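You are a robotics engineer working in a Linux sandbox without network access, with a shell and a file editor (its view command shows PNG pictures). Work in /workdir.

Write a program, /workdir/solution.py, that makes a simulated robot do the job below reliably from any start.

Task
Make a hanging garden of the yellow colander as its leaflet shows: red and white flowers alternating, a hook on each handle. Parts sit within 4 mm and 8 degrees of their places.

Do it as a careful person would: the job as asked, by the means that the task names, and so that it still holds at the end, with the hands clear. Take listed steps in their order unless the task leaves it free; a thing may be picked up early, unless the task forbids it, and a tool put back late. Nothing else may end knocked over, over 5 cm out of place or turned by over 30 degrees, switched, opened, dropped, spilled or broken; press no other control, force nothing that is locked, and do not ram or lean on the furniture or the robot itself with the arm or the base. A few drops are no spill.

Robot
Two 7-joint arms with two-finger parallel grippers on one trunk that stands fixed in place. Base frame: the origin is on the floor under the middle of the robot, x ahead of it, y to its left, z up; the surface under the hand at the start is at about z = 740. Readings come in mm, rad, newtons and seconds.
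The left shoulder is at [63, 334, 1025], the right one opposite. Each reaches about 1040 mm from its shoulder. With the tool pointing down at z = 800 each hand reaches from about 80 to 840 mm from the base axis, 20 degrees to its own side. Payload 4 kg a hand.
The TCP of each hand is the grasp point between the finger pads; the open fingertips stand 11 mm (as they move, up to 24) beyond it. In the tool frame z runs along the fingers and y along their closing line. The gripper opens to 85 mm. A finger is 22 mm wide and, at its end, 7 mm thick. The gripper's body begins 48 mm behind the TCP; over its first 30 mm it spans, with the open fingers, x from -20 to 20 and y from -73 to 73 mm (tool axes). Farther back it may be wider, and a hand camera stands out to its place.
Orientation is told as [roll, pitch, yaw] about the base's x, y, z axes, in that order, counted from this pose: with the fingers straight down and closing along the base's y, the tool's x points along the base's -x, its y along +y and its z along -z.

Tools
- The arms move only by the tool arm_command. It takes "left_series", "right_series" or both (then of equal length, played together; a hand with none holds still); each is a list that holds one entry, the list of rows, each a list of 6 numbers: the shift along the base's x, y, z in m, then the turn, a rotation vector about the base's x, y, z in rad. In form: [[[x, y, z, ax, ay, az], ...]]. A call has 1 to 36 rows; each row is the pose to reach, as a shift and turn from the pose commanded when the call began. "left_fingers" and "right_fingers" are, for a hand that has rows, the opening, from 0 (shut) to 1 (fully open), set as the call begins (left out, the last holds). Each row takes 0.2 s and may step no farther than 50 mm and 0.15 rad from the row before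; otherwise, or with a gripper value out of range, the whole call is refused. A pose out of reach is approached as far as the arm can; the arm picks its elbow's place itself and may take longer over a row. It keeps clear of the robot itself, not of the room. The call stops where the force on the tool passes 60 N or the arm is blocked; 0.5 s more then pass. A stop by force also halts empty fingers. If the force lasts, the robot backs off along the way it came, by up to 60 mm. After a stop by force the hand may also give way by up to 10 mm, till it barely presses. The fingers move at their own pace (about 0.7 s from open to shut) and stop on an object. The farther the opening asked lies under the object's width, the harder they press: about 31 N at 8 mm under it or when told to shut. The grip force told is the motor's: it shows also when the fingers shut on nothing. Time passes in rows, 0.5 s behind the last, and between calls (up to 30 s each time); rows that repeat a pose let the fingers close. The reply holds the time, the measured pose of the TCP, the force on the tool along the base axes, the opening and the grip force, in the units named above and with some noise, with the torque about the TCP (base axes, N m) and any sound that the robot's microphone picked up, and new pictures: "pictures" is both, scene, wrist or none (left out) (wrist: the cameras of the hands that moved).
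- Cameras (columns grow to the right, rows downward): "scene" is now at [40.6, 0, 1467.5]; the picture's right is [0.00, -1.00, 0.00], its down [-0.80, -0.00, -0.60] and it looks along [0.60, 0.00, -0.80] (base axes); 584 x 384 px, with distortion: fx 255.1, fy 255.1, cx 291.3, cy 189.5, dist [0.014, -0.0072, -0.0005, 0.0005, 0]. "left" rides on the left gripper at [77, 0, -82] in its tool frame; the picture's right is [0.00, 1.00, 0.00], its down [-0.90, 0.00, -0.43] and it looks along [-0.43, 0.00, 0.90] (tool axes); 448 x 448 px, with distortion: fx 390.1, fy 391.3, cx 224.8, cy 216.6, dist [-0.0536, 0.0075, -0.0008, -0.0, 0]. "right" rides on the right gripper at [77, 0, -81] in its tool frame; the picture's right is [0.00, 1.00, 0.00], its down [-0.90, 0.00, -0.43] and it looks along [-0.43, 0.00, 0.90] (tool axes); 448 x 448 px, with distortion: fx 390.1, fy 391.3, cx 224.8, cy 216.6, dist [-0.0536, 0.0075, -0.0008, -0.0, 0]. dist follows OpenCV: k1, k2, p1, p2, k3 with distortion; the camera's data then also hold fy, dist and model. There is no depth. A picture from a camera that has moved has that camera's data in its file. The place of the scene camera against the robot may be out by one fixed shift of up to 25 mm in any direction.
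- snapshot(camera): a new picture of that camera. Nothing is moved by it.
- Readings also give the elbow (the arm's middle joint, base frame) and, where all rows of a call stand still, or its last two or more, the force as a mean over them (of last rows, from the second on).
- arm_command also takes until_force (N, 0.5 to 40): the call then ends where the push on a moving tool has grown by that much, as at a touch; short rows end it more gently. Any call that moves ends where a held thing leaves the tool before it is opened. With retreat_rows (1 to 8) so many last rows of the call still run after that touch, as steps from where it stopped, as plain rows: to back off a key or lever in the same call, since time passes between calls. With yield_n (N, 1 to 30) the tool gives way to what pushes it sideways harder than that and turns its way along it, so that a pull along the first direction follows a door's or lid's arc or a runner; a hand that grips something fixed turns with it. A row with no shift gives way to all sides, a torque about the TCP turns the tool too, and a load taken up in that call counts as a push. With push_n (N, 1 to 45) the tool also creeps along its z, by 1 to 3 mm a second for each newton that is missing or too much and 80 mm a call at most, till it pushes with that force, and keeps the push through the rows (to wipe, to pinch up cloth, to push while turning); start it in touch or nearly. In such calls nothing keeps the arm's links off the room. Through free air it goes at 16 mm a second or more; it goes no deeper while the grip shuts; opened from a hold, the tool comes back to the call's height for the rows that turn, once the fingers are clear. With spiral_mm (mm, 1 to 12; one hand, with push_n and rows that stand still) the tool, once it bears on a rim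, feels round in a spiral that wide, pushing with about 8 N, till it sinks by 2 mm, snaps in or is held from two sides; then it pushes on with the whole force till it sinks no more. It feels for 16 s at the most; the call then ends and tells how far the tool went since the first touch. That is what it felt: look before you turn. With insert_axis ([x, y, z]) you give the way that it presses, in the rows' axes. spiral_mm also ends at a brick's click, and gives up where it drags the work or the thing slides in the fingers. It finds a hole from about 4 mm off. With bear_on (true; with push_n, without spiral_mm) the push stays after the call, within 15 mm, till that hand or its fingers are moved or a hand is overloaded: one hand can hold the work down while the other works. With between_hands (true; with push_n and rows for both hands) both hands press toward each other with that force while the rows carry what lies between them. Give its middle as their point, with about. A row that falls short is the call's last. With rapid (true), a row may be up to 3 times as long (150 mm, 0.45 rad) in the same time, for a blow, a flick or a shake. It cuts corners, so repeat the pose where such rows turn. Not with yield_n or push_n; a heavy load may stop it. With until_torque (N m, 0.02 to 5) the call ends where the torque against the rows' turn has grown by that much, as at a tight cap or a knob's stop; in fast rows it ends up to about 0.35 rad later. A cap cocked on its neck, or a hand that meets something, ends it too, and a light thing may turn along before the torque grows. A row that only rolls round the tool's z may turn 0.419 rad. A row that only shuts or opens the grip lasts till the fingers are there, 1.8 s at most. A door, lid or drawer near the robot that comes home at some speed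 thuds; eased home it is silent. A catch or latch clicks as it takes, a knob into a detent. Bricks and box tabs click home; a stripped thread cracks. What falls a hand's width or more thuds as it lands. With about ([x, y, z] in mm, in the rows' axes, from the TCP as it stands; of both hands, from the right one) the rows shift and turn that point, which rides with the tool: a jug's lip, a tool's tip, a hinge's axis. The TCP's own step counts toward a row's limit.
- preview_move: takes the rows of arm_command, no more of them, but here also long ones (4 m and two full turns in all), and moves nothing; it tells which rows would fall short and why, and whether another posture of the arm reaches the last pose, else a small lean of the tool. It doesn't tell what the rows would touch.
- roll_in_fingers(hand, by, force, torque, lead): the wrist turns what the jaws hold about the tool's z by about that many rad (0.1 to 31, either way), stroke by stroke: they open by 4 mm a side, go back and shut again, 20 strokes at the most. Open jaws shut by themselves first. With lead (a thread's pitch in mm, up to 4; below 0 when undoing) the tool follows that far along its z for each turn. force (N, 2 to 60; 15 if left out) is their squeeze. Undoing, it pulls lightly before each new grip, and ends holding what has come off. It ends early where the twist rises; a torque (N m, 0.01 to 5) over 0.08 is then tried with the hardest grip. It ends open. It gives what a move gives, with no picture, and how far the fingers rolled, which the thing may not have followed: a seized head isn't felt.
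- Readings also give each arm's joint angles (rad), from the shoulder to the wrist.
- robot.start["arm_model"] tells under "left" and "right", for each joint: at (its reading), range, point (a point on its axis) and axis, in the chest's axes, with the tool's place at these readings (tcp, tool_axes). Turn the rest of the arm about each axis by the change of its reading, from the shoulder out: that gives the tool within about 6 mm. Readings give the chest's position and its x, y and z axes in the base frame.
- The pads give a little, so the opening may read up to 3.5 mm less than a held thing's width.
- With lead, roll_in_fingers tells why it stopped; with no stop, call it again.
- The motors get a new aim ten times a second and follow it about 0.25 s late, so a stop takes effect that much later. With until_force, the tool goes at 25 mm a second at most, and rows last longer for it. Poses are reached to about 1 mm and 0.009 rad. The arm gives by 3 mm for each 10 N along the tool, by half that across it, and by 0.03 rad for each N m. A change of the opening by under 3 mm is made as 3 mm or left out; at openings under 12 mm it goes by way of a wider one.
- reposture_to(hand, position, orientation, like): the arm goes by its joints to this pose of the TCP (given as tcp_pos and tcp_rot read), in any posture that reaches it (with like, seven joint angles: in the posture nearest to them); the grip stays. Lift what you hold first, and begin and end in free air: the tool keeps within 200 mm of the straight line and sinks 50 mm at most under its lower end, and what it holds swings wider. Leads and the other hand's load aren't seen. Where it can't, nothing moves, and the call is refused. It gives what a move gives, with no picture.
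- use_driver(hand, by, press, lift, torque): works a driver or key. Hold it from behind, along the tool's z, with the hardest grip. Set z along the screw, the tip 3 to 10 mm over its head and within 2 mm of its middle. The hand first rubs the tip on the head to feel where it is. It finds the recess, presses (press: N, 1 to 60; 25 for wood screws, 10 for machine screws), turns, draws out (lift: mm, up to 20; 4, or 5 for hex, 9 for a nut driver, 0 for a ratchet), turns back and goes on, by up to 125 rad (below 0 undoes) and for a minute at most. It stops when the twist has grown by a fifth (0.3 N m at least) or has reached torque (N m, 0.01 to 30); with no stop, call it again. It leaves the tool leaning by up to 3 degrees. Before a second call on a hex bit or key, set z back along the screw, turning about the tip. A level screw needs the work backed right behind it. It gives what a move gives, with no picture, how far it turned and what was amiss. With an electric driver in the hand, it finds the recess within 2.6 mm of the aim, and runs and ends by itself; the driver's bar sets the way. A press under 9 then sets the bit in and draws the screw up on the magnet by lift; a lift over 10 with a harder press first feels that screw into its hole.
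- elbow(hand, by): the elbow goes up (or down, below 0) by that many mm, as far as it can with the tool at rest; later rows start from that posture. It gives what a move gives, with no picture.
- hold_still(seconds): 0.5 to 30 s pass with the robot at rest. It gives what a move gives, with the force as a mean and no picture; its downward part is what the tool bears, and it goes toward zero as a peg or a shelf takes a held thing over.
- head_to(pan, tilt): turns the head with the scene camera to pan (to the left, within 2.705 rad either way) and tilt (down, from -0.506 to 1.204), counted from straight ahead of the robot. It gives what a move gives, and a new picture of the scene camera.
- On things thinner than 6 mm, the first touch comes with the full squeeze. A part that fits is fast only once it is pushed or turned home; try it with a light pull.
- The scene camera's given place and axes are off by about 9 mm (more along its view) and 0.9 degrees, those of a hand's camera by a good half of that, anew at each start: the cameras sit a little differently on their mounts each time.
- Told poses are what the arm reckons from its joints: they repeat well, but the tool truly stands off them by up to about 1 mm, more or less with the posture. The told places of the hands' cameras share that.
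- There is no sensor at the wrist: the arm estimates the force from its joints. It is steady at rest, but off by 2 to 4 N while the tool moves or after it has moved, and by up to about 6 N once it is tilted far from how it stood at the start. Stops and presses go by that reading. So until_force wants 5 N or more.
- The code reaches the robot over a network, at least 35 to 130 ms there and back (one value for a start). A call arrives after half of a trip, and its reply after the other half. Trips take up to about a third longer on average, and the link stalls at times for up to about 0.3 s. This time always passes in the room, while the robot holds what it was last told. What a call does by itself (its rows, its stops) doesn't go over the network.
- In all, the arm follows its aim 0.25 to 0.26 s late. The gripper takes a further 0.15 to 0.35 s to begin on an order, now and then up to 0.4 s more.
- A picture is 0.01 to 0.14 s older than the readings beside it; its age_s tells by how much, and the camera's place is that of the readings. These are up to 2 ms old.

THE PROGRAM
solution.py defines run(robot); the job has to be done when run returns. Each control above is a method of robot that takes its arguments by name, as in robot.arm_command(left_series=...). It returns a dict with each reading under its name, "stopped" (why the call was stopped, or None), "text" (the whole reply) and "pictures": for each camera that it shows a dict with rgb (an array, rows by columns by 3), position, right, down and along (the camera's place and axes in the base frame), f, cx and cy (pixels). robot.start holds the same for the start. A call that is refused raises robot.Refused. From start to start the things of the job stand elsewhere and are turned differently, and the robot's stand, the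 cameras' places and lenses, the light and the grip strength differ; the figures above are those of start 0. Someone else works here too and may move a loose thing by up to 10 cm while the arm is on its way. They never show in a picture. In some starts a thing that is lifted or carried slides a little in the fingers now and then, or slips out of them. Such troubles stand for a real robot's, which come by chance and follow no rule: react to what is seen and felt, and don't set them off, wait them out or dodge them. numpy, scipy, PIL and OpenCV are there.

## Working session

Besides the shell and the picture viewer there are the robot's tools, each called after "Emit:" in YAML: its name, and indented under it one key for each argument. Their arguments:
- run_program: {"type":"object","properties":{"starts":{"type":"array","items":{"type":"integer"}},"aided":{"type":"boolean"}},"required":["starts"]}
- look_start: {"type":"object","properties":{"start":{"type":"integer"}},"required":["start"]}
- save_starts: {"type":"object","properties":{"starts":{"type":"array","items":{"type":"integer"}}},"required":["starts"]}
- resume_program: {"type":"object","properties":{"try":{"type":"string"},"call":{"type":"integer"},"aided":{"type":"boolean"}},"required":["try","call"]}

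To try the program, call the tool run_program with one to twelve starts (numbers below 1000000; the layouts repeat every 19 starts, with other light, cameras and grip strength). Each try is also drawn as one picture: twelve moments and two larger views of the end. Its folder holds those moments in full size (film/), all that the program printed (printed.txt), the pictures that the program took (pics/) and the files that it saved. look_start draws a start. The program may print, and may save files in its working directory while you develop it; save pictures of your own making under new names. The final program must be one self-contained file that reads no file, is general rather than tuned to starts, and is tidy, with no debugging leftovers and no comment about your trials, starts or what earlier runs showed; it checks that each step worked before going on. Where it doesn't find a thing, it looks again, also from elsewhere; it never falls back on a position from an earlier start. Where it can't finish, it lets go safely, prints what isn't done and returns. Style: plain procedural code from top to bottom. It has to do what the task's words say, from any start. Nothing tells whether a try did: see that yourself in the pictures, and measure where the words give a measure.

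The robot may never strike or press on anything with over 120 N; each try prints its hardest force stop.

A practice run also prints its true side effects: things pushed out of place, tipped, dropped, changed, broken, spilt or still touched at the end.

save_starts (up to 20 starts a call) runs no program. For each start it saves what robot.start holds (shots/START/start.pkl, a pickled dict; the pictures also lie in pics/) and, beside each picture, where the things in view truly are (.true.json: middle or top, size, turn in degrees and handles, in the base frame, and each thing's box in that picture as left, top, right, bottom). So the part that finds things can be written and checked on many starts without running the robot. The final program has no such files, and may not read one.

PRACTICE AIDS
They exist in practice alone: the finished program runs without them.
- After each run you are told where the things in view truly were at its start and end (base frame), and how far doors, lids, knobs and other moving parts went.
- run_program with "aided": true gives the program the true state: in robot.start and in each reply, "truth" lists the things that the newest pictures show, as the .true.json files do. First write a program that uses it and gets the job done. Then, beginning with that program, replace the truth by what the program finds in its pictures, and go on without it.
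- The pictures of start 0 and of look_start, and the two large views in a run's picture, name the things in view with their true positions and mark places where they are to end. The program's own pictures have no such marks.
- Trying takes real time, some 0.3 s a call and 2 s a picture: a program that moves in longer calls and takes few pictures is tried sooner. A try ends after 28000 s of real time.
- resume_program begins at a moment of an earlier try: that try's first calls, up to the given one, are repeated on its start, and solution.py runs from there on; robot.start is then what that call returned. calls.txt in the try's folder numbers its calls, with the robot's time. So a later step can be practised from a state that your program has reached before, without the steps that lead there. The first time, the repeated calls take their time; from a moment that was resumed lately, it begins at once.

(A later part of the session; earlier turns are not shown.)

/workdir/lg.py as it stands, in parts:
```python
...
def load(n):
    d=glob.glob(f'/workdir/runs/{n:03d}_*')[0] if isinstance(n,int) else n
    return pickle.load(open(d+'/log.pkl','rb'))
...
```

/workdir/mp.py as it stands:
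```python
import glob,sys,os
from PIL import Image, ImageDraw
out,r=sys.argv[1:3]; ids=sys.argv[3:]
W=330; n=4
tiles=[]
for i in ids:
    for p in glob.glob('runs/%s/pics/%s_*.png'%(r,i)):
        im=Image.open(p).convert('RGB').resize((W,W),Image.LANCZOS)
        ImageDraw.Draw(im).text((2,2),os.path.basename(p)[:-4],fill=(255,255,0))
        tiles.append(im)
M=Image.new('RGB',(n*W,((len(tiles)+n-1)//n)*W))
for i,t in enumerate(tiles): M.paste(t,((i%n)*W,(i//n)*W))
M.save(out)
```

```bash
cd /workdir; cat dev/f_job.py
```

```text
# ---------------------------------------------------------------- following the colander

def garden_edges():
    """What is seen of the garden from above, in the frame of the disc."""
    kinds = [kind for kind, _ in job.done]
    curves = [RIM[:4]]
    for hole in range(6):
        filling = [kind for kind, k in job.done if k == hole]
        rims = PARTS["pot"].outline + PARTS["pot"].seat * UP if filling else ring(24.5, 130.5)[None]
        curves.append(rims[:1 if len(filling) > 1 else 2] + HOLES[hole])
    top = [kind for kind in ("disc", "cup", "stopper") if kind in kinds][-1]
    curves.append(PARTS[top].outline[top == "disc":][:2] + PARTS[top].seat * UP)
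    return np.vstack(curves)


def follow_colander(cam, trust=0.5):
    """Update the colander's pose from a picture. Returns how far it was off, or None if it is not seen."""
    if ("disc", None) in job.done:
        curves, yaw = garden_edges(), job.yaw + job.skew
        shifts = lattice(np.arange(-112, 113, 4), np.arange(-112, 113, 4), [0])
        scores = agreement(cam, standing(curves[:, ::2], shifts + (*job.at[:2], yaw), rig.table), 2.5)
        start = shifts[np.argmax(scores * (1 + 0.3 * (np.abs(shifts).max(1) < 6)))] + (*job.at[:2], yaw)
        place, score = fit_edges([cam], lambda p: standing(curves, p, rig.table), start, [1.5, 1.5, 0.02], 1.5)
        turned, trust = place[2] - yaw, trust * min(1.0, (score / 0.4) ** 2)
        log('  garden', place[:2] - job.at[:2], np.degrees(turned), score)  #DEV
    else:
        fit = fit_drain_holes([cam], rig.mount[cam.hand], np.array([*job.at, 0, 0, job.yaw]))
        log('  drain', fit and (fit[0] - job.at, np.degrees(wrap(fit[1] - job.yaw, np.pi / 3))))  #DEV
        if fit is None:
            return None
        place, turned, trust, score = fit[0], wrap(fit[1] - job.yaw, np.pi / 3), 1.6 * trust, 1.0
    off = max(apart(place, job.at), 100 * abs(turned))
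    if score < (0.12 if off < 6 else 0.2):
        return None
    share = trust if off < 6 else 1.0
    job.at, job.yaw = job.at + share * np.append(place[:2] - job.at[:2], 0), job.yaw + share * turned
    return off


def refind_colander(hand):
    """Look for the colander from higher up, with an empty hand. Returns the picture."""
    for spin in (0.0, 0.8, -0.8, 1.6, -1.6):
        cam = view(hand, job.at + 100 * UP, 400, spin)
        off = follow_colander(cam)
        if off is not None and off < 6:
            return cam
    raise RuntimeError("the colander was lost from sight")


# ---------------------------------------------------------------- taking a part and setting it down

SOFT = ("pad", "red", "white")


def nearest(things, point, limit):
    return min((thing for thing in things if apart(thing.at, point) < limit),
               key=lambda thing: apart(thing.at, point), default=None)


def lift(hand, body):
    """Lift a thing, given as points on it, and bring it out from under the colander's rim if it reaches there."""
    away = level(bearing(body.mean(0) - job.at))
    overlap = (colander_surface() @ away).max() + 6 - (body @ away).min() if body[:, 2].min() < rig.table + 10 else 0
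    move(hand, tool_frame(hand)[0] + 50 * UP + max(overlap, 0) * away, step=15, settle=0)


def pick(thing, plan):
    """Grip a loose thing and lift it. Returns it as a load, with its pose in the tool's frame, or None."""
    shape, hand, attitude = PARTS[thing.kind], plan.hand, (plan.heading, plan.lean)
    sight = (plan.heading, max(plan.lean, 0.15)) if shape.fallen else attitude
    width, opened, shut = shape.jaws
    take_turn(hand)
    set_fingers(hand, opened)
    high = grip_point(shape, thing.at, *attitude) + (190 if thing.kind == "disc" else 135 - shape.low) * UP
    if cross(hand, high, *sight) or move(hand, within_reach(hand, high, *sight), *sight):
        return None
    if thing.at[2] < rig.table + 5:
        found = note_things(snapshot(hand), shape.part if shape.fallen else None)
        forget(thing)
        seen = nearest([other for other in found if other.kind == thing.kind], thing.at, 10)
        log('  seen', seen and (seen.at - thing.at, seen.score))  #DEV
        if seen is None or (shape.fallen and shape.fallen.tilt < 3 and abs(wrap(seen.yaw - thing.yaw)) > 0.15):
            return None
        thing = seen
        room = clearance(obstacles(thing), hand, grip_point(shape, thing.at, *attitude), *attitude, opened)
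        if room < 4 and plan.take_merit > 12:
            return None
    if move(hand, grip_point(shape, thing.at, *sight) + (shape.height - shape.low + 14) * UP, *sight, until_force=10):
        return None
    freedoms = ([shift((1.2, 0, 0)), shift((0, 1.2, 0))] + [shift(1.5 * UP)] * int(thing.at[2] > rig.table + 5)
                + [twist(0.03 * UP)] * (shape.period > 0))
    place, axes, score = fit_pose(snapshot(hand), shape.outline, thing.at, turn(thing.yaw), thing.at, freedoms, 1.0)
    log('  close', place - thing.at, score, true(shape.part, place))  #DEV
    forget(thing)
    if score < 0.6 * shape.least:
        return None
    goal = grip_point(shape, place, *attitude)
    move(hand, goal + (shape.height - shape.low + 6) * UP, *attitude)
    move(hand, goal, *attitude, step=10, until_force=8)
    if tool_frame(hand)[0][2] > goal[2] + (5 if shape.fallen else 3):
        log('  STOPPED EARLY', tool_frame(hand)[0] - goal, rig.reading["stopped"])  #DEV
        return None
    held = set_fingers(hand, shut)
    log('  grip', held, rig.reading[hand + "_gripper_force"], tool_frame(hand)[0] - goal)  #DEV
    if not (shut - 3 if shape.part in SOFT else width - 7) < held < width + 6:
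        set_fingers(hand, opened)
        return None
    pos, tool = tool_frame(hand)
    job.load = SimpleNamespace(kind=thing.kind, hand=hand, foot=(place - pos) @ tool * (1, 0, 1), axes=tool.T @ axes,
                               width=held, colour=shape.part in SOFT and between_fingers(shape.part, snapshot(hand)))
    lift(hand, surface(thing))
    return job.load


def between_fingers(part, cam):
    """How many pixels between the fingers have the colour of a soft part."""
    return (coloured(cam, "pad") if part == "pad" else leafy(cam))[200:, 160:290].sum()


def still_held(cam):
    """Whether the load is still in the fingers: a hard one keeps them apart, a soft one has to be seen."""
    load, part = job.load, PARTS[job.load.kind].part
    log('  held', between_fingers(part, cam), load.colour, true(part, tool_frame(load.hand)[0] + tool_frame(load.hand)[1] @ load.foot))  #DEV
    narrow = rig.reading[load.hand + "_opening"] < load.width - 4
    if between_fingers(part, cam) < load.colour / 4 if part in SOFT else narrow:
        log('  LOST', load.kind, rig.reading[load.hand + "_opening"])  #DEV
        job.load = None
    return job.load is not None


def let_go():
    """Open the fingers round the load, and lift the hand clear of it."""
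    hand, shape = job.load.hand, PARTS[job.load.kind]
    job.load = None
    set_fingers(hand, max(shape.jaws[0], rig.reading[hand + "_opening"]) + (22 if shape.part in ("red", "white") else 12))
    rise(hand, tool_frame(hand)[0][2] + 80, step=20)


def lay_down(lean, slack=15, far_from=()):
    """Put the load on a bare place of the table, with the hand at a lean. It may touch some mm early. Returns that place."""
    load = job.load
    shape, hand = PARTS[load.kind], load.hand
    body = shape.fallen.body if shape.fallen else np.zeros((1, 3))
    height = -((load.foot + body @ load.axes.T) @ tool_axes(0, lean).T)[:, 2].min()
    wrong_way_round = bool(shape.fallen) and (tool_axes(0, lean) @ load.axes)[0, 0] < -0.7
    for attempt in range(4):
        goal, heading = free_spot(hand, shape.radius, height, lean, 1.6 * wrong_way_round, far_from)
        log('  lay down', goal, heading, lean)  #DEV
        if goal is None:
            break
        stopped = cross(hand, goal, heading, lean, shape.radius, 100)
        if not still_held(snapshot(hand)):
            return goal
        if not (stopped or move(hand, goal + (45 + slack) * UP, heading, lean, until_force=15)):
            move(hand, goal - (1.5 if shape.part in SOFT else 6) * UP, heading, lean, step=6, until_force=7)
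        log('  laid', tool_frame(hand)[0] - goal, rig.reading["stopped"])  #DEV
        if tool_frame(hand)[0][2] < goal[2] + slack + 20 * attempt:
            let_go()
            return goal
        job.failures.append((hand, goal, heading, lean))
    raise RuntimeError("there is no room to put the %s down" % shape.part)


def pinch(hand, opening):
    """Close the fingers from an opening on, step by step, till they press lightly. False if they meet nothing."""
    for asked in np.arange(opening, 13, -3.5):
        set_fingers(hand, asked)
        if rig.reading[hand + "_gripper_force"] > 0.6:
            return True
    return False


def neighbours(spot):
    """The small loose parts round a spot, the nearest first."""
    near = [thing for thing in job.loose if 0 < apart(thing.at, spot) < 190 and PARTS[thing.kind].radius < 50]
    return sorted(near, key=lambda thing: apart(thing.at, spot))


def set_aside(thing, far_from=()):
    """Try to move a loose part to a bare place, which may have to be far from some points. False if it is out of reach."""
    plan = plan_take(thing)
    log('ASIDE', thing, plan)  #DEV
    if plan is None or plan.take_merit < -10:
        return False
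    if pick(thing, plan):
        look_for(PARTS[thing.kind].part, lay_down(plan.put_lean, far_from=far_from))
    return True


def dislodge(spot):
    """Sweep what lies at a spot on the table out from under the bowl, or else make room round it.

    Returns where to look for it then, or None if neither can be done.
    """
    if spot[2] > rig.table + 50:
        return None
    plan = apart(spot, job.at) < 160 and all(apart(spot, old) > 12 for old in job.swept) and plan_sweep(spot)
    if not plan:
        return spot if any(set_aside(thing, [spot]) for thing in neighbours(spot)) else None
    (hand, start, end), before = plan, backed(plan[1], 65)
    job.swept.append(spot)
    take_turn(hand)
    set_fingers(hand, 0)
    if not (cross(hand, *before) or move(hand, *before, until_force=10) or move(hand, *start, step=8, until_force=8)):
        move(hand, *end, step=8, until_force=7)
    log('SWEPT', tool_frame(hand)[0] - end[0], rig.reading["stopped"], rig.reading[hand + "_contact_force"])  #DEV
    back_off(hand, 90)
    rise(hand, rig.table + 200)
    return end[0]


def fetch(part, body, floor):
    """Bring a part that lies anyhow, given as points on it, to a bare place. Returns where to look for it then."""
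    plan = plan_fetch(body, floor)
    log('FETCH', part, plan)  #DEV
    if plan is None:
        moved_to = dislodge(body.mean(0))
        if moved_to is None:
            raise RuntimeError("a %s lies out of reach" % part)
        return moved_to
    hand, (pos, *attitude), before = plan.hand, plan.pose, backed(plan.pose, 65)
    take_turn(hand)
    set_fingers(hand, plan.opening)
    if not (cross(hand, *before) or move(hand, within_reach(hand, *before), *attitude, until_force=10)):
        move(hand, pos, *attitude, step=8, until_force=8)
    log('  reached', tool_frame(hand)[0] - pos, rig.reading["stopped"])  #DEV
    arrived = np.linalg.norm(tool_frame(hand)[0] - pos) < 9
    if arrived and (pinch(hand, min(plan.width - 3, 45)) if part in SOFT else set_fingers(hand, 0) > 10):
        tool = tool_axes(*attitude)
        log('  grip', rig.reading[hand + "_opening"], rig.reading[hand + "_gripper_force"])  #DEV
        job.load = SimpleNamespace(kind=part, hand=hand, foot=(body[:, 2].min() - pos[2]) * tool[2], axes=tool.T, width=14,
                                   colour=part in SOFT and between_fingers(part, snapshot(hand)))
        lift(hand, body)
        return lay_down(attitude[1], 60)
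    set_fingers(hand, plan.opening)
    back_off(hand, 50)
    job.failures.append((hand, pos, *attitude))
    return pos


def measure_disc(cam):
    """Correct how the disc is turned in the fingers, by its holes."""
    pos, tool = tool_frame(job.load.hand)
    foot = pos + tool @ job.load.foot
    _, axes, score = fit_pose(cam, PARTS["disc"].outline, foot, tool @ job.load.axes, foot,
                              [shift(vector) for vector in np.eye(3)] + [twist(0.035 * UP)], 1.5)
    log('  disc in hand', _ - foot, np.degrees(wrap(bearing(axes[:, 0]) - bearing(tool @ job.load.axes[:, 0]))), score)  #DEV
    if score > 0.12:
        job.load.axes = tool.T @ axes


def set_in(heading, hole):
    """Carry the load to its seat, lower it till it bears and let go. False if it did not get there.

    A pot slides the last few mm down its taper by itself, since in the fingers it would shove the disc aside.
    """
    load = job.load
    shape, hand, sure = PARTS[load.kind], load.hand, False
    lean = np.arctan2(load.axes[0, 2], -load.axes[2, 2])
    entry = {"pad": 40, "cup": 72, "pot": 51, "red": 60, "white": 60}.get(load.kind, 20) * UP
    lowest, leeway = {"pot": (7, 16), "stopper": (-1.5, 4)}.get(load.kind, (-1.5, 11))

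    def aim():
        skew = wrap(bearing(tool_axes(heading, lean) @ load.axes[:, 0]) - job.yaw, np.pi / 3)
        turned = heading - skew if load.kind == "disc" else heading
        return seat_of(load.kind, hole) - tool_axes(turned, lean) @ load.foot, turned, lean

    for _ in range(6):
        stopped = cross(hand, *aim(), shape.radius, -(tool_axes(0, lean) @ load.foot)[2])
        cam = snapshot(hand)
        if not still_held(cam):
            return False
        off = None if stopped else follow_colander(cam)
        if off is None and not stopped and not sure:
            refind_colander(OTHER[hand])
            sure = True
        elif not stopped and (off is None or off < 6):
            move_exactly(hand, aim()[0] + entry, *aim()[1:], step=20)
            cam = snapshot(hand)
            if not still_held(cam):
                return False
            if load.kind == "disc":
                measure_disc(cam)
            if (follow_colander(cam, 0.0) or 0) < 6:
                move_exactly(hand, aim()[0] + entry, *aim()[1:], settle=0)
                move(hand, aim()[0] + lowest * UP, *aim()[1:], step=8, until_force=8)
                log('  down', tool_frame(hand)[0] - aim()[0], rig.reading["stopped"], rig.reading[hand + "_contact_force"])  #DEV
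                if tool_frame(hand)[0][2] < aim()[0][2] + leeway:
                    let_go()
                    return True
                rise(hand, aim()[0][2] + 90, step=12)
                break
    look_for(load.kind, lay_down(lean))
    return False


def at_seat(kind, hole, cam):
    """The thing that a picture shows at a seat, or None, with how many times the allowed error it is off."""
    shape, flower = PARTS[kind], kind in ("red", "white")
    seat = seat_of(kind, hole)
    rough = nearest(find_things(kind, cam, seat[2]), seat, 25)
    if flower and not rough:
        return None
    freedoms = ([shift((1.5, 0, 0)), shift((0, 1.5, 0))] + [shift(2 * UP)] * (kind in ("pad", "disc", "cup", "pot"))
                + [twist(0.03 * UP)] * (shape.period > 0))
    start, yaw = (rough.at, rough.yaw) if rough else (seat, job.yaw)
    place, axes, score = fit_pose(cam, shape.outline, start, turn(yaw), seat, freedoms, 1.2)
    skew = wrap(bearing(axes[:, 0]) - job.yaw, np.pi / 3) * (kind == "disc")
    error = max(apart(place, seat) / (7 if flower else 3), abs(place[2] - seat[2]) / 5, abs(skew) / 0.025)
    log('  seated', place - seat, np.degrees(skew), score, error, true(kind, seat))  #DEV
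    if score < (0.85 if rough else 1.05) * shape.least:
        return None
    return SimpleNamespace(kind=kind, at=place, yaw=bearing(axes[:, 0]), score=score, error=error, skew=skew)


def view_seat(kind, hole, hand, spin=0.0):
    take_turn(hand)
    set_fingers(hand, 85)
    cam = view(hand, (seat_of(kind, hole) + job.at) / 2 + 60 * UP, 290, spin)
    follow_colander(cam)
    return cam


def check_seat(kind, hole, cam):
    """Look at a seat in a picture, and from above if that does not show the part well seated."""
    thing = at_seat(kind, hole, cam)
    for spin in (0.9, -0.4):
        if thing is None or thing.error > 1:
            thing = at_seat(kind, hole, view_seat(kind, hole, cam.hand, spin))
    return thing


def clear_the_way(thing, seat, hole):
    """Set aside the loose part that most hinders taking a thing. False if that does not help."""
    def gain(other):
        everything = job.loose
        forget(other)
        plan = plan_take(thing, seat, hole)
        job.loose = everything
        return plan.take_merit if plan else -np.inf

    gains = [(gain(other), other) for other in neighbours(thing.at)]
    merit, blocker = max(gains, key=lambda pair: pair[0], default=(0, None))
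    return merit > 14 and set_aside(blocker)


def spots_under_bowl(part, angle):
    """Where a slanted look from one side shows a part's colour on the table under the bowl."""
    target, points, choices = job.at + 95 * level(angle) + 22 * UP, obstacles(), []
    for hand, (facing, lean), slant in product(SHOULDER, ((angle, -0.25), (angle + np.pi, 1.15)), (0, 0.4, -0.4)):
        pose = target - tool_axes(facing + slant, lean) @ (CAMERA_AT + CAMERA_ALONG * 380), facing + slant, lean
        choices.append((merit_of(hand, pose, points, 40, 85) - 10 * abs(slant), hand, *pose[1:]))
    merit, hand, heading, lean = max(choices)
    if merit < 0:
        return []
    cam = mark_colours(view(hand, target, 380, heading - outward(hand, target), lean), part)
    marks = ndimage.binary_opening((cam.marks == 1) & (leafy(cam) | (part not in ("red", "white"))))
    spots = [unproject(cam, [middle_of(blob)], target[2])[0] for blob in blobs(marks, least=120)]
    log('UNDER', angle, hand, heading, lean, [spot - job.at for spot in spots if apart(spot, target) < 75])  #DEV
    return [spot for spot in spots if apart(spot, target) < 75]


def search_garden(part):
    """Look under and into the colander for a lost part and bring it out, unless it is a pot that has found a hole.

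    Returns where to look for it then, or None if it is not there.
    """
    hand = min(SHOULDER, key=lambda hand: apart(SHOULDER[hand], job.at))
    cam = view_seat(part, None, hand)
    pots = find_things(part, cam, seat_of(part)[2]) if part == "pot" else []
    job.done += [(part, hole) for hole in range(6) if (part, hole) not in job.done and nearest(pots, seat_of(part, hole), 3)]
    if not missing(part):
        return job.at
    for spot in (spot for angle in AROUND[::6] for spot in spots_under_bowl(part, angle)):
        moved_to = dislodge(spot)
        if moved_to is not None:
            return moved_to
    floor = rig.table + (130.5 if ("disc", None) in job.done else 30)
    body = fit_stray(part, [mark_colours(view(hand, job.at + 150 * UP, 340, spin, lean), part)
                            for spin, lean in ((0, 1.0), (0, LOOK_DOWN), (1.6, -0.1), (0, -0.1), (-1.6, -0.1))], floor)
    return None if body is None else fetch(part, body, floor)


def put_in(part, hole=None, cam=None):
    """Bring one part to its seat, of which there may be a picture, and check it there.

    A fallen part is stood up first, and one that sits badly is taken again.
    """
    near, corrections = job.at, 0
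    for _ in range(18):
        seated = cam and check_seat(part, hole, cam)
        if seated and seated.error <= min(1 + 0.3 * corrections, 2):
            job.done.append((part, hole))
            job.skew += seated.skew
        if (part, hole) in job.done:
            return
        if not seated:
            look_for(part, near)
            taken_to = search_garden(part) if missing(part) and PARTS[part].profile else None
            if taken_to is not None:
                near, cam = taken_to, view_seat(part, hole, min(rig.out))
                continue
        seat, corrections = seat_of(part, hole), corrections + bool(seated)
        plans = [(plan_take(thing, seat, hole), thing) for thing in ([seated] if seated else loose(part))]
        plan, thing = max((pair for pair in plans if pair[0]), default=(None, None),
                          key=lambda pair: pair[0].merit + 10 * (pair[0].hand in rig.out))
        near, cam = thing.at if plan else near, None
        if plan and not seated and plan.take_merit < 10 and clear_the_way(thing, seat, hole):
            continue
        awkward = [thing for thing in loose(part) if PARTS[thing.kind].fallen or apart(thing.at, job.at) < 190]
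        if awkward and PARTS[part].profile and not seated and (plan is None or plan.take_merit < -5):
            forget(awkward[0])
            near = fetch(part, surface(awkward[0]), rig.table)
            continue
        if plan is None:
            raise RuntimeError("no %s was found within reach" % part)
        log(thing.kind, hole, thing.at[:2], plan.hand, np.degrees([plan.heading, getattr(plan, 'put_heading', 0)]).round(), plan.lean, plan.put_lean, plan.take_merit, plan.merit, rig.reading["time_s"])  #DEV
        if not pick(thing, plan):
            job.failures.append((plan.hand, thing.at, plan.heading, plan.lean))
            cam = seated and view_seat(part, hole, plan.hand)
        elif PARTS[thing.kind].fallen:
            near = lay_down(plan.put_lean)
        elif set_in(plan.put_heading, hole):
            cam = snapshot(plan.hand)
            if part != "disc":
                follow_colander(cam)
        else:
            job.failures.append((plan.hand, seat, plan.put_heading, plan.lean))
            cam = view_seat(part, hole, plan.hand)
    raise RuntimeError("the %s could not be put in" % part)
```

```bash
cd /workdir; ls runs/066_start143/pics | tail -4; cat runs/066_start143/pics/438_right.json | head -c 900; echo; python mp.py /tmp/a.png 066_start143 338 344 348 352 354 361 363 373 379 383 387 391 398 400 410 421
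```

```text
456_left.json
456_left.png
461_right.json
461_right.png
{"position": [532.4, -49.1, 1082.1], "right": [-0.3454, -0.9384, -0.0006], "down": [-0.8458, 0.311, 0.4335], "along": [-0.4066, 0.1503, -0.9012], "f": 390.1, "cx": 224.8, "cy": 216.6, "fy": 391.3, "dist": [-0.0536, 0.0075, -0.0008, -0.0, 0], "model": "radial", "age_s": 0.028}
```

View /tmp/a.png

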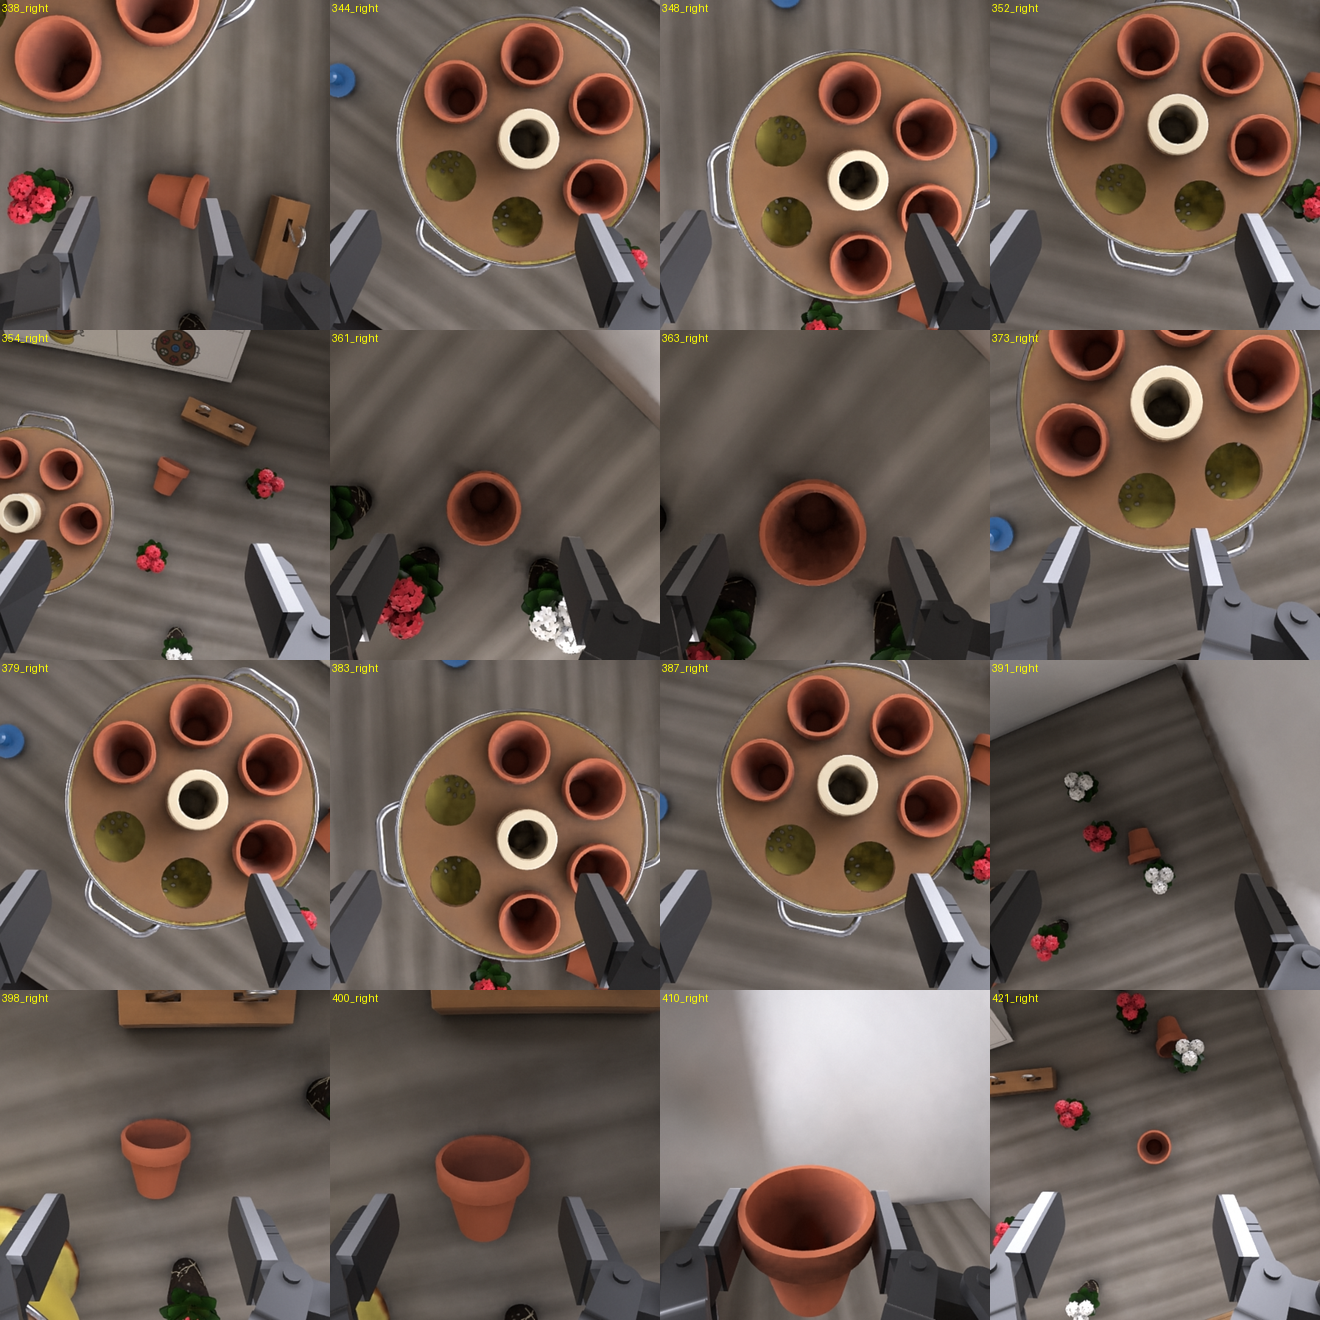

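```bash
cd /workdir; python mp.py /tmp/a.png 066_start143 391 398 400 410 421 426 428 438 445 447 449 453; for i in 387 391 398 400 410 421 426 428 438; do echo $i; python - <<E
import json,numpy as np
d=json.load(open('runs/066_start143/pics/${i}_right.json'))
r,dn,al=[np.array(d[k]) for k in ('right','down','along')]
z=al*0.9-dn*0.43; x=-al*.43-dn*.9
p=np.array(d['position'])-77*x+81*z
print(p.round(), z.round(2), r.round(2))
E
done; cat dev/e_plan.py
```

```text
387
[ 461.  -48. 1029.] [ 0.42  0.08 -0.9 ] [ 0.19 -0.98 -0.  ]
391
[ 724. -614. 1155.] [ 0.39 -0.17 -0.9 ] [-0.4  -0.92  0.  ]
398
[ 629. -251.  898.] [ 0.14 -0.04 -0.99] [-0.26 -0.97 -0.  ]
400
[ 628. -250.  835.] [ 0.14 -0.04 -0.99] [-0.26 -0.97 -0.  ]
410
[ 541. -499. 1006.] [-0.17 -0.98 -0.1 ] [-0.98  0.17  0.  ]
421
[ 510. -489. 1154.] [ 0.4  -0.14 -0.9 ] [-0.34 -0.94  0.  ]
426
[ 540. -507.  898.] [-0. -0. -1.] [-0.34 -0.94  0.  ]
428
[ 539. -507.  830.] [ 0.  0. -1.] [-0.34 -0.94 -0.  ]
438
[ 460.  -22. 1002.] [-0.  0. -1.] [-0.35 -0.94 -0.  ]


# ---------------------------------------------------------------- what stands where

# Views that cover the table, each as hand, x, y, heading and lean.
SURVEY = [("right", 440, -580, -1.5, 0.85), ("right", 780, -560, -0.9, 0.85), ("right", 780, -340, 0, 0.55),
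          ("right", 760, -70, 0, 0.5), ("right", 430, -70, 0, 0.44), ("right", 430, -330, 0, 0.44),
          ("left", 470, 150, 0, 0.44), ("left", 780, 170, 0, 0.5), ("left", 780, 470, 0, 0.55), ("left", 470, 480, 0, 0.44)]
CORNERS = [("right", 640, -250, 0.7, 0.44), ("right", 300, -200, 1.2, 0.3), ("left", 640, 300, -0.7, 0.44),
           ("left", 300, 200, -1.2, 0.3)]


def column(at, radius, height, lid=True):
    count = max(8, int(radius * 0.8))
    return at + np.vstack([ring(radius, z, count=count) for z in np.linspace(0, height, int(height / 13) + 2)]
                          + [ring(min(radius / 2, 26), height, count=12)] * lid)


def surface(thing):
    if PARTS[thing.kind].fallen:
        return thing.at + PARTS[thing.kind].fallen.body @ turn(thing.yaw).T
    if thing.kind == "block":
        return standing(np.vstack([rectangle(65, 18, 24)[:, ::2], rectangle(45, 3, 57)[:, ::2]]).reshape(-1, 3),
                        np.array([(*thing.at[:2], thing.yaw)]), thing.at[2])[0]
    if thing.kind in ("disc", "stopper"):
        return np.vstack([column(thing.at, PARTS[thing.kind].radius, 10),
                          column(thing.at, PARTS[thing.kind].jaws[0] / 2, PARTS[thing.kind].height)])
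    return column(thing.at, PARTS[thing.kind].radius, PARTS[thing.kind].height)


def seat_of(kind, hole=None):
    return job.at + (0 if hole is None else turn(job.yaw + job.skew) @ HOLES[hole]) + PARTS[kind].seat * UP


def colander_surface():
    wall = [ring(radius, z, count=70) for radius, z in ((72, 51), (89, 69), (102, 89), (111, 108), (117, 130))]
    handles = np.vstack([handle_edges()[:, ::5].reshape(-1, 3) * (1, 1, share) for share in (0.3, 0.55, 0.8, 1.03)])
    return job.at + np.vstack(wall + [column(0, 121, 131, False), handles @ turn(job.yaw).T])


def planted(kinds, hole=-1):
    return [column(seat_of(kind, k), PARTS[kind].radius, PARTS[kind].height)
            for kind, k in job.done if k != hole and kind in kinds]


def obstacles(without=None, hole=-1):
    """Points on all that is known to stand about, but for one loose thing or what is planted in one hole."""
    return np.vstack([job.leaflet, colander_surface()] + planted(("cup", "pot", "red", "white", "stopper"), hole)
                     + [surface(thing) for thing in job.loose if thing is not without])


def note_things(cam, sought=None):
    """Enter the upright things of a picture, and fallen ones of a part that is sought, as loose things. Returns them."""
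    def on_table(kinds):
        return [thing for kind in kinds for thing in find_things(kind, cam, rig.table)
                if thing.at[0] > NEAR_EDGE and apart(thing.at, job.at) > 95
                and apart(unproject(cam, project(cam, surface(thing).mean(0)), rig.table + 140)[0], job.at) > 105]

    found = on_table(NEEDED)
    fallen = on_table([kind for kind, shape in PARTS.items() if shape.fallen and shape.part == sought])
    found += [thing for thing in fallen if all(apart(thing.at, other.at) > 36 for other in found)]
    for thing in sorted(found, key=lambda thing: thing.score - PARTS[thing.kind].least):
        large = thing.kind in ("disc", "block")
        job.loose = [old for old in job.loose if apart(old.at, thing.at) > (76 if large and old.kind == thing.kind else 36)]
        job.loose.append(thing)
    return [thing for thing in found if any(thing is other for other in job.loose)]


def loose(part):
    return [thing for thing in job.loose if PARTS[thing.kind].part == part]


def forget(thing):
    job.loose = [other for other in job.loose if other is not thing]


def silhouettes(cam, clouds, margin=17):
    """The part of a picture that the open fingers and some known things take up."""
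    known = np.zeros(cam.bright.shape, np.uint8)
    known[260:, :95] = known[260:, 353:] = 1
    for points in clouds:
        cv2.fillConvexPoly(known, cv2.convexHull(project(cam, points).astype(np.int32)), 1)
    return cv2.dilate(known, np.ones((margin, margin))) > 0


def find_clutter(cams):
    """Points that some picture shows as coloured but unknown, and that none shows as bare table."""
    cells = lattice(np.arange(250, 1000, 14), np.arange(-800, 800, 14), rig.table + np.array([30, 60, 90, 120]))
    coloured_in, bare_in = np.zeros((2, len(cells)))
    for cam in cams:
        tinted = np.abs(cam.tint).max(2) > 0.2
        unknown = ~silhouettes(cam, [job.leaflet, colander_surface()] + [surface(thing) for thing in job.loose])
        pixels = project(cam, cells)
        coloured_in += sample(unknown & ndimage.binary_opening(tinted, iterations=2), pixels)
        bare_in += sample(unknown & ~ndimage.binary_dilation(tinted, iterations=3), pixels)
    return cells[(coloured_in > 0.5) & (bare_in < 0.5)]


def find_wall(cams):
    """Where the table ends at the lighter wall on the right."""
    across, steps = np.arange(-440, -960, -3), 0
    for cam in cams:
        pixels = project(cam, lattice(np.arange(300, 800, 10), across, [rig.table])).reshape(-1, len(across), 2)
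        shade, inside = np.log(sample(cam.bright, pixels) + 1), (np.abs(pixels - 224) < 220).all(2)
        steps += (np.clip(shade[:, 6:] - shade[:, :-6], -0.4, 0.4) * (inside[:, 6:] & inside[:, :-6])).mean(0)
    return across[steps.argmax() + 3] if steps.max() > 0.3 else rig.wall


def survey(hand, x, y, heading, lean, sought=None):
    take_turn(hand)
    if rig.reading[hand + "_opening"] < 60:
        set_fingers(hand, 85)
    cam = view(hand, np.array([x, y, rig.table]), 520, heading - outward(hand, (x, y)), lean)
    note_things(cam, sought)
    return cam


def missing(part):
    return len(loose(part)) + sum(kind == part for kind, _ in job.done) < NEEDED[part]


def look_for(part, near):
    """Look round a point and then over the table, till as many of a part are known as are still needed."""
    hand = min(SHOULDER, key=lambda hand: apart(SHOULDER[hand], near) - 150 * (hand in rig.out))
    x, y = np.clip(near[:2], (380, rig.wall + 150), (780, 500))
    elsewhere = sorted(SURVEY + CORNERS, key=lambda stop: apart(stop[1:], near))
    for stop in [(hand, x, y, outward(hand, (x, y)), LOOK_DOWN)] + elsewhere:
        if missing(part):
            survey(*stop, part)
            log('  looked', stop, [(t.kind, t.at[:2], t.score) for t in loose(part)])  #DEV


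def mark_colours(cam, part):
    """Mark each pixel as speaking for a fallen part, against it, or neither where it shows something known."""
    flower = part in ("red", "white")
    alike = ("red", "white") if flower else (part,)
    marks = (cam.tint[..., 0] > 0.45) & (cam.tint[..., 1] < 0.05) if part == "pot" else coloured(cam, part)
    if part in ("cup", "white"):
        marks &= cam.bright > 1.3 * np.median(cam.bright)
    if flower:
        marks |= leafy(cam) | ((cam.bright < 0.65 * np.median(cam.bright)) & (np.abs(cam.tint - (0.15, -0.1)) < 0.15).all(2))
    known = silhouettes(cam, [cloud[cloud[:, 2] > rig.table + 125] for cloud in planted(alike)], 7)
    known |= silhouettes(cam, [job.leaflet] + [surface(thing) for kind in alike for thing in loose(kind)])
    hidden = silhouettes(cam, planted(("red", "white")))
    cam.marks = np.where(marks, 1.0 - known, 0.4 * hidden - 0.7)
    return cam


def colour_agreement(cam, bodies, slack):
    """For each body, the sum of the marks that it covers in a picture."""
    pixels = project(cam, bodies)
    spread = pixels - pixels.mean(-2, keepdims=True)
    area = np.sqrt(np.linalg.det(spread.swapaxes(-1, -2) @ spread)) / pixels.shape[-2]
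    return area * sample(cv2.GaussianBlur(cam.marks, (0, 0), slack), pixels).mean(-1)


def fit_stray(part, cams, floor):
    """Points on the part that some marked pictures show over a floor in the colander, or None. It may be sunk in a hole."""
    body = body_of(part) - PARTS[part].height / 2 * UP

    def bodies_at(p):
        bodies = posed(body[::len(body) // 100], p[:, :3], np.c_[p[:, 3:], np.zeros(len(p))])
        return np.maximum(bodies, (-np.inf, -np.inf, floor))

    places = lattice(np.arange(-128, 129, 8), np.arange(-128, 129, 8), np.arange(4, 100, 8)) + (*job.at[:2], floor)
    place = places[sum(colour_agreement(cam, places[:, None] + lattice(*[[-12, 0, 12]] * 3), 2) for cam in cams).argmax()]
    poses = lattice([-14, 0, 14], [-14, 0, 14], [-42, -28, -14, 0, 14], *[np.arange(-3, 3.1, 0.5)] * 2)
    poses = poses[np.hypot(*poses[:, 3:].T) < 3.2] + (*place, 0, 0)
    starts = poses[np.argsort(-sum(colour_agreement(cam, bodies_at(poses), 4) for cam in cams))[:24:3]]
    pose, _ = max((fit_edges(cams, bodies_at, start, [3, 3, 3, 0.12, 0.12], 1.0, colour_agreement) for start in starts),
                  key=lambda fit: fit[1])
    axes = Rotation.from_rotvec([*pose[3:], 0]).as_matrix()
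    new = np.mean([sample(cam.marks == 1, project(cam, bodies_at(pose[None]))) for cam in cams])
    log('  stray', part, pose[:3] - job.at, np.degrees(np.arccos(axes[2, 2])), np.degrees(bearing(axes[:, 2])), _, new, true(part, pose[:3] - PARTS[part].height / 2 * UP, True))  #DEV
    return body @ axes.T + pose[:3] if new > 0.25 else None


def take_stock():
    for across in (0.7 * job.at[1], 200.0, -100.0):
        target = np.array([880.0, across, rig.table + 110])
        job.leaflet = find_leaflet(view("left", target, 560, -outward("left", target), 0.9))
        if job.leaflet is not None:
            break
    else:
        raise RuntimeError("the leaflet was not found")
    cams = [survey(*stop) for stop in SURVEY]
    job.clutter, rig.wall = find_clutter(cams), find_wall(cams)
    log('stock', rig.wall, [(t.kind, t.at[:2].round()) for t in job.loose], len(job.clutter))  #DEV


# ---------------------------------------------------------------- choosing how to hold the hand

AROUND = np.arange(0, 2 * np.pi, np.pi / 18)


def fingertip(opening):
    """How far the fingertips stand beyond the TCP."""
    return np.sqrt(57 ** 2 - (opening / 2 - 5) ** 2) - 31.9


def hand_boxes(opening):
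    """The hand as boxes in the tool's frame: from and to along x, half the width, from and to along z."""
    tip, half = fingertip(opening), opening / 2
    return np.array([(-11, 11, half + 7, tip - 6, tip), (-11, 11, half + 13, tip - 42, tip - 6),
                     (-16, 16, half + 32, tip - 75, tip - 42), (-20, 20, 73, -100, -48), (-54, 66, 38, -160, -82),
                     (66, 100, 20, -120, -83), (40, 80, 50, -162, -128), (-50, 50, 50, -370, -160)], np.float32)


def gap_to_hand(points, opening):
    """The least room between the hand and some points in the tool's frame."""
    (x, y, z), boxes = points.astype(np.float32).T, hand_boxes(opening).T[..., None]
    return np.sqrt((np.maximum(np.maximum(boxes[0] - x, x - boxes[1]), 0) ** 2 + np.maximum(abs(y) - boxes[2], 0) ** 2
                    + np.maximum(np.maximum(boxes[3] - z, z - boxes[4]), 0) ** 2).min(initial=1e6))


def clearance(points, hand, pos, heading, lean, opening):
    """The least room between the hand and the table or some points, at a pose and on the way up from it."""
    boxes, axes = hand_boxes(opening)[2:], tool_axes(heading, lean)
    room = 6 + pos[2] - rig.table + ((boxes[:, :2] * axes[2, 0]).min(1) + (boxes[:, 3:] * axes[2, 2]).min(1)).min()
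    for higher in (0, 60, 120, 180):
        place = within_reach(hand, pos + higher * UP, heading, lean)
        if higher == 0 or apart(place, pos) > 1:
            room = min(room, gap_to_hand((points - place) @ axes, opening))
    return room


def best_attitude(hand, pose_at, attitudes, points, opening, headroom):
    """Of some (heading, lean) pairs, the one with most room and fewest twists and failures.

    Returns its merit, and the hand's position, heading and lean.
    """
    best = (-np.inf, None, None, None)
    middle, reach = pose_at(*attitudes[0]), max(260, 420 * np.sin(min(abs(attitudes[0][1]), 1.5)))
    points, clutter = (cloud[np.linalg.norm((cloud - middle)[:, :2], axis=1) < reach] for cloud in (points, job.clutter))
    for heading, lean in sorted(attitudes, key=lambda pair: abs(wrap(pair[0] - outward(hand, middle)))):
        pos, spin = pose_at(heading, lean), abs(wrap(heading - outward(hand, middle)))
        corners = pos + np.array([(100, 0, -83), (0, 75, -48), (0, -75, -48), (0, 0, 25)]) @ tool_axes(heading, lean).T
        if (26 - 2 * spin > best[0] and spin < 2.7 and corners[:, 1].min() > rig.wall + 22
                and all(reaches(hand, place, heading, lean) for place in
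                        (pos, pos + headroom * UP, within_reach(hand, pos + 2.7 * headroom * UP, heading, lean)))):
            room = clearance(points, hand, pos, heading, lean, opening)
            failures = sum(apart(place, pos) < 45 and abs(wrap(h - heading)) < 0.45 and abs(t - lean) < 0.18
                           for other, place, h, t in job.failures if other == hand)
            merit = (min(room, 18) + min(room, 6) * 4 - 24 - 2 * spin - 5 * failures
                     + min(clearance(clutter, hand, pos, heading, lean, opening), 20) * 0.4)
            best = max(best, (merit, pos, heading, lean), key=lambda choice: choice[0])
    return best


def merit_of(hand, pose, points, headroom, opening=22):
    return best_attitude(hand, lambda *_: pose[0], [pose[1:]], points, opening, headroom)[0]


def grip_point(shape, foot, heading, lean):
    """Where the TCP goes to hold an upright thing whose foot is at a point."""
    beyond = (shape.grip - shape.low - 11 * np.sin(lean)) / np.cos(lean)
    return foot + shape.grip * UP + tool_axes(heading, lean)[:, 2] * (beyond - fingertip(shape.jaws[0]))


def plan_transfer(thing, seat=None, hole=-1):
    """The hand and attitude to take an upright thing with, and the heading to bring it to its seat with."""
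    shape, plans = PARTS[thing.kind], []
    here, there = obstacles(thing), obstacles(thing, hole)
    for hand in sorted(SHOULDER, key=lambda hand: apart(SHOULDER[hand], thing.at) - 150 * (hand in rig.out)):
        for lean in (0.3, 0.15, 0.45, 0.0, 0.6, 0.72, 0.85):
            take = put = best_attitude(hand, lambda h, t: grip_point(shape, thing.at, h, t), [(h, lean) for h in AROUND],
                                       there if thing.at[2] > rig.table + 20 else here, shape.jaws[1], 90)
            if take[1] is not None and seat is not None:
                headings = take[2] - thing.yaw + job.yaw + AROUND[::6] if thing.kind == "disc" else AROUND
                put = best_attitude(hand, lambda h, t: grip_point(shape, seat, h, t), [(h, lean) for h in headings],
                                    there, shape.jaws[0] + 12, 90)
            if put[1] is not None:
                plans.append(SimpleNamespace(merit=take[0] + put[0] - 8 * abs(lean - 0.25), take_merit=take[0], hand=hand,
                                             heading=take[2], lean=lean, put_heading=put[2], put_lean=lean))
                if plans[-1].merit > 47:
                    break
        if plans and max(plan.merit for plan in plans) > 35:
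            break
    return max(plans, key=lambda plan: plan.merit, default=None)


def plan_righting(thing):
    """The hand and attitude to take a fallen thing with, and the lean that rights it, or only keeps it as it lies."""
    shape, points, plans = PARTS[thing.kind], obstacles(thing), []
    for hand, side, lean in product(SHOULDER, (1, -1), np.arange(-0.45, 0.96, 0.1)):
        headings = AROUND[::3] if shape.fallen.tilt > 3 else [thing.yaw + np.pi * (side < 0)]
        take = best_attitude(hand, lambda h, t: grip_point(shape, thing.at, h, t), [(h, lean) for h in headings],
                             points, shape.jaws[1], 90)
        righted = lean + side * (1.45 if shape.fallen.tilt > 3 else min(shape.fallen.tilt, 1.7))
        if take[1] is not None:
            fits = -0.5 < righted < 1.5
            plans.append(SimpleNamespace(merit=take[0] - 6 * abs(lean - 0.1) - (6 * abs(righted - 0.5) if fits else 20),
                                         take_merit=take[0], hand=hand, heading=take[2], lean=lean,
                                         put_lean=righted if fits else lean))
    return max(plans, key=lambda plan: plan.merit, default=None)


def plan_take(thing, seat=None, hole=-1):
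    return plan_righting(thing) if PARTS[thing.kind].fallen else plan_transfer(thing, seat, hole)


def plan_fetch(body, floor):
    """The hand, pose and opening to take a thing that lies anyhow on a floor, by its middle or else toward an end."""
    shown, points, plans = body[body[:, 2] > floor], obstacles(), []
    lengthwise = np.linalg.svd(shown - shown.mean(0), full_matrices=False)[2][0]

    def width(heading, lean):
        x, y, _ = ((shown - spot) @ tool_axes(heading, lean)).T
        return 2 * np.abs(y[np.abs(x) < 14]).max(initial=0)

    for share in (0.0, 0.16, -0.16, 0.32, -0.32):
        spot = (shown.min(0) + shown.max(0)) / 2 + share * np.ptp(shown @ lengthwise) * lengthwise
        for hand in SHOULDER:
            for opening, lean, beyond in lattice([52, 62, 72, 85], np.arange(0, 1.41, 0.2), [15, 6]):
                beyond = min(beyond, (spot[2] - floor - 2 - 11 * np.sin(lean)) / np.cos(lean))
                attitudes = [(h, lean) for h in AROUND if width(h, lean) < opening - 9]
                merit, *pose = best_attitude(hand, lambda h, t: spot + (beyond - 22) * tool_axes(h, t)[:, 2], attitudes,
                                             points, opening, 60) if attitudes else [-np.inf]
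                if merit > -12:
                    plans.append(SimpleNamespace(merit=merit - 0.5 * opening - 6 * lean + 1.5 * beyond - 50 * abs(share),
                                                 hand=hand, pose=pose, opening=opening, width=width(*pose[1:])))
        if any(plan.merit > 0 for plan in plans):
            break
    return max(plans, key=lambda plan: plan.merit, default=None)


def plan_sweep(spot):
    """The hand and both end poses of a stroke with shut fingers, off the bowl's foot and through a spot, or None."""
    points, plans = obstacles(), []
    points = points[(np.abs(np.linalg.norm((points - job.at)[:, :2], axis=1) - 133) > 14) | (points[:, 2] > rig.table + 120)]
    for hand, side, (nearest_in, length), lean, slant in product(SHOULDER, (1, -1), ((80, 140), (80, 100), (90, 100)),
                                                                 (-0.9, 1.05, 1.2), np.arange(-0.75, 0.8, 0.15)):
        out = bearing(spot - job.at) - 0.4 * side
        deepest = job.at + max(0.9 * apart(spot, job.at) - 22, nearest_in) * level(out) + 15 * UP
        heading, ahead = out + np.pi * (lean > 0) + slant, level(out + side * np.pi / 2)
        way = [backed((deepest + along * ahead, heading - side * along / 290, lean), fingertip(0))
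               for along in np.linspace(-50, length, 8)]
        merit = min(merit_of(hand, pose, points, 0, 0) for pose in way + [backed(way[0], 65)])
        if merit > 0:
            merit += 0.1 * length - nearest_in - 12 * abs(side * slant + 0.3) - 4 * ahead[0]
            plans.append((merit, hand, way[0], way[-1]))
    log('SWEEP', spot - job.at, max(plans, key=lambda plan: plan[0]) if plans else None)  #DEV
    return max(plans, key=lambda plan: plan[0])[1:] if plans else None


def free_spot(hand, radius, height, lean, least_spin, far_from):
    """A bare place for a load, and how to hold the hand there with the TCP at a height: (position, heading)."""
    spots = lattice(np.arange(360, 700, 30), np.arange(max(rig.wall + 150, -500), 480, 30), [rig.table])
    points = np.vstack([obstacles(), job.clutter, job.clutter + 30 * UP])
    room = cKDTree(points[:, :2]).query(spots[:, :2])[0] - radius
    for centre, distance in [(job.at, 130)] + [(point, 230) for point in far_from]:
        room[np.linalg.norm((spots - centre)[:, :2], axis=1) < distance] = -200
    merits = (np.minimum(room, 80) - 0.04 * np.linalg.norm((spots - tool_frame(hand)[0])[:, :2], axis=1)
              - 0.3 * np.maximum(np.linalg.norm((spots - SHOULDER[hand])[:, :2], axis=1) - 620, 0))
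    best = (-np.inf, None, None)
    for k in np.argsort(-merits)[:40:2]:
        if best[0] < merits[k] + 40 and room[k] > 8:
            attitudes = [(h, lean) for h in AROUND if abs(wrap(h - outward(hand, spots[k]))) >= least_spin]
            merit, pos, heading, _ = best_attitude(hand, lambda *_: spots[k] + height * UP, attitudes, points, 75, 90)
            best = max(best, (merits[k] + 2 * merit, pos, heading), key=lambda choice: choice[0])
    return best[1:]


def cross(hand, pos, heading, lean, radius=0.0, below=0.0):
    """Travel to above a point, just clear of all on the way. A load has a radius and hangs below the TCP."""
    take_turn(hand)
    way = np.linspace(tool_frame(hand)[0][:2], pos[:2], 30)
    points = obstacles()
    near = points[cKDTree(way).query(points[:, :2])[0] < max(95, radius + 50), 2]
    return travel(hand, pos, heading, lean, near.max(initial=rig.table + 130) + 35 + max(below, 35))
```

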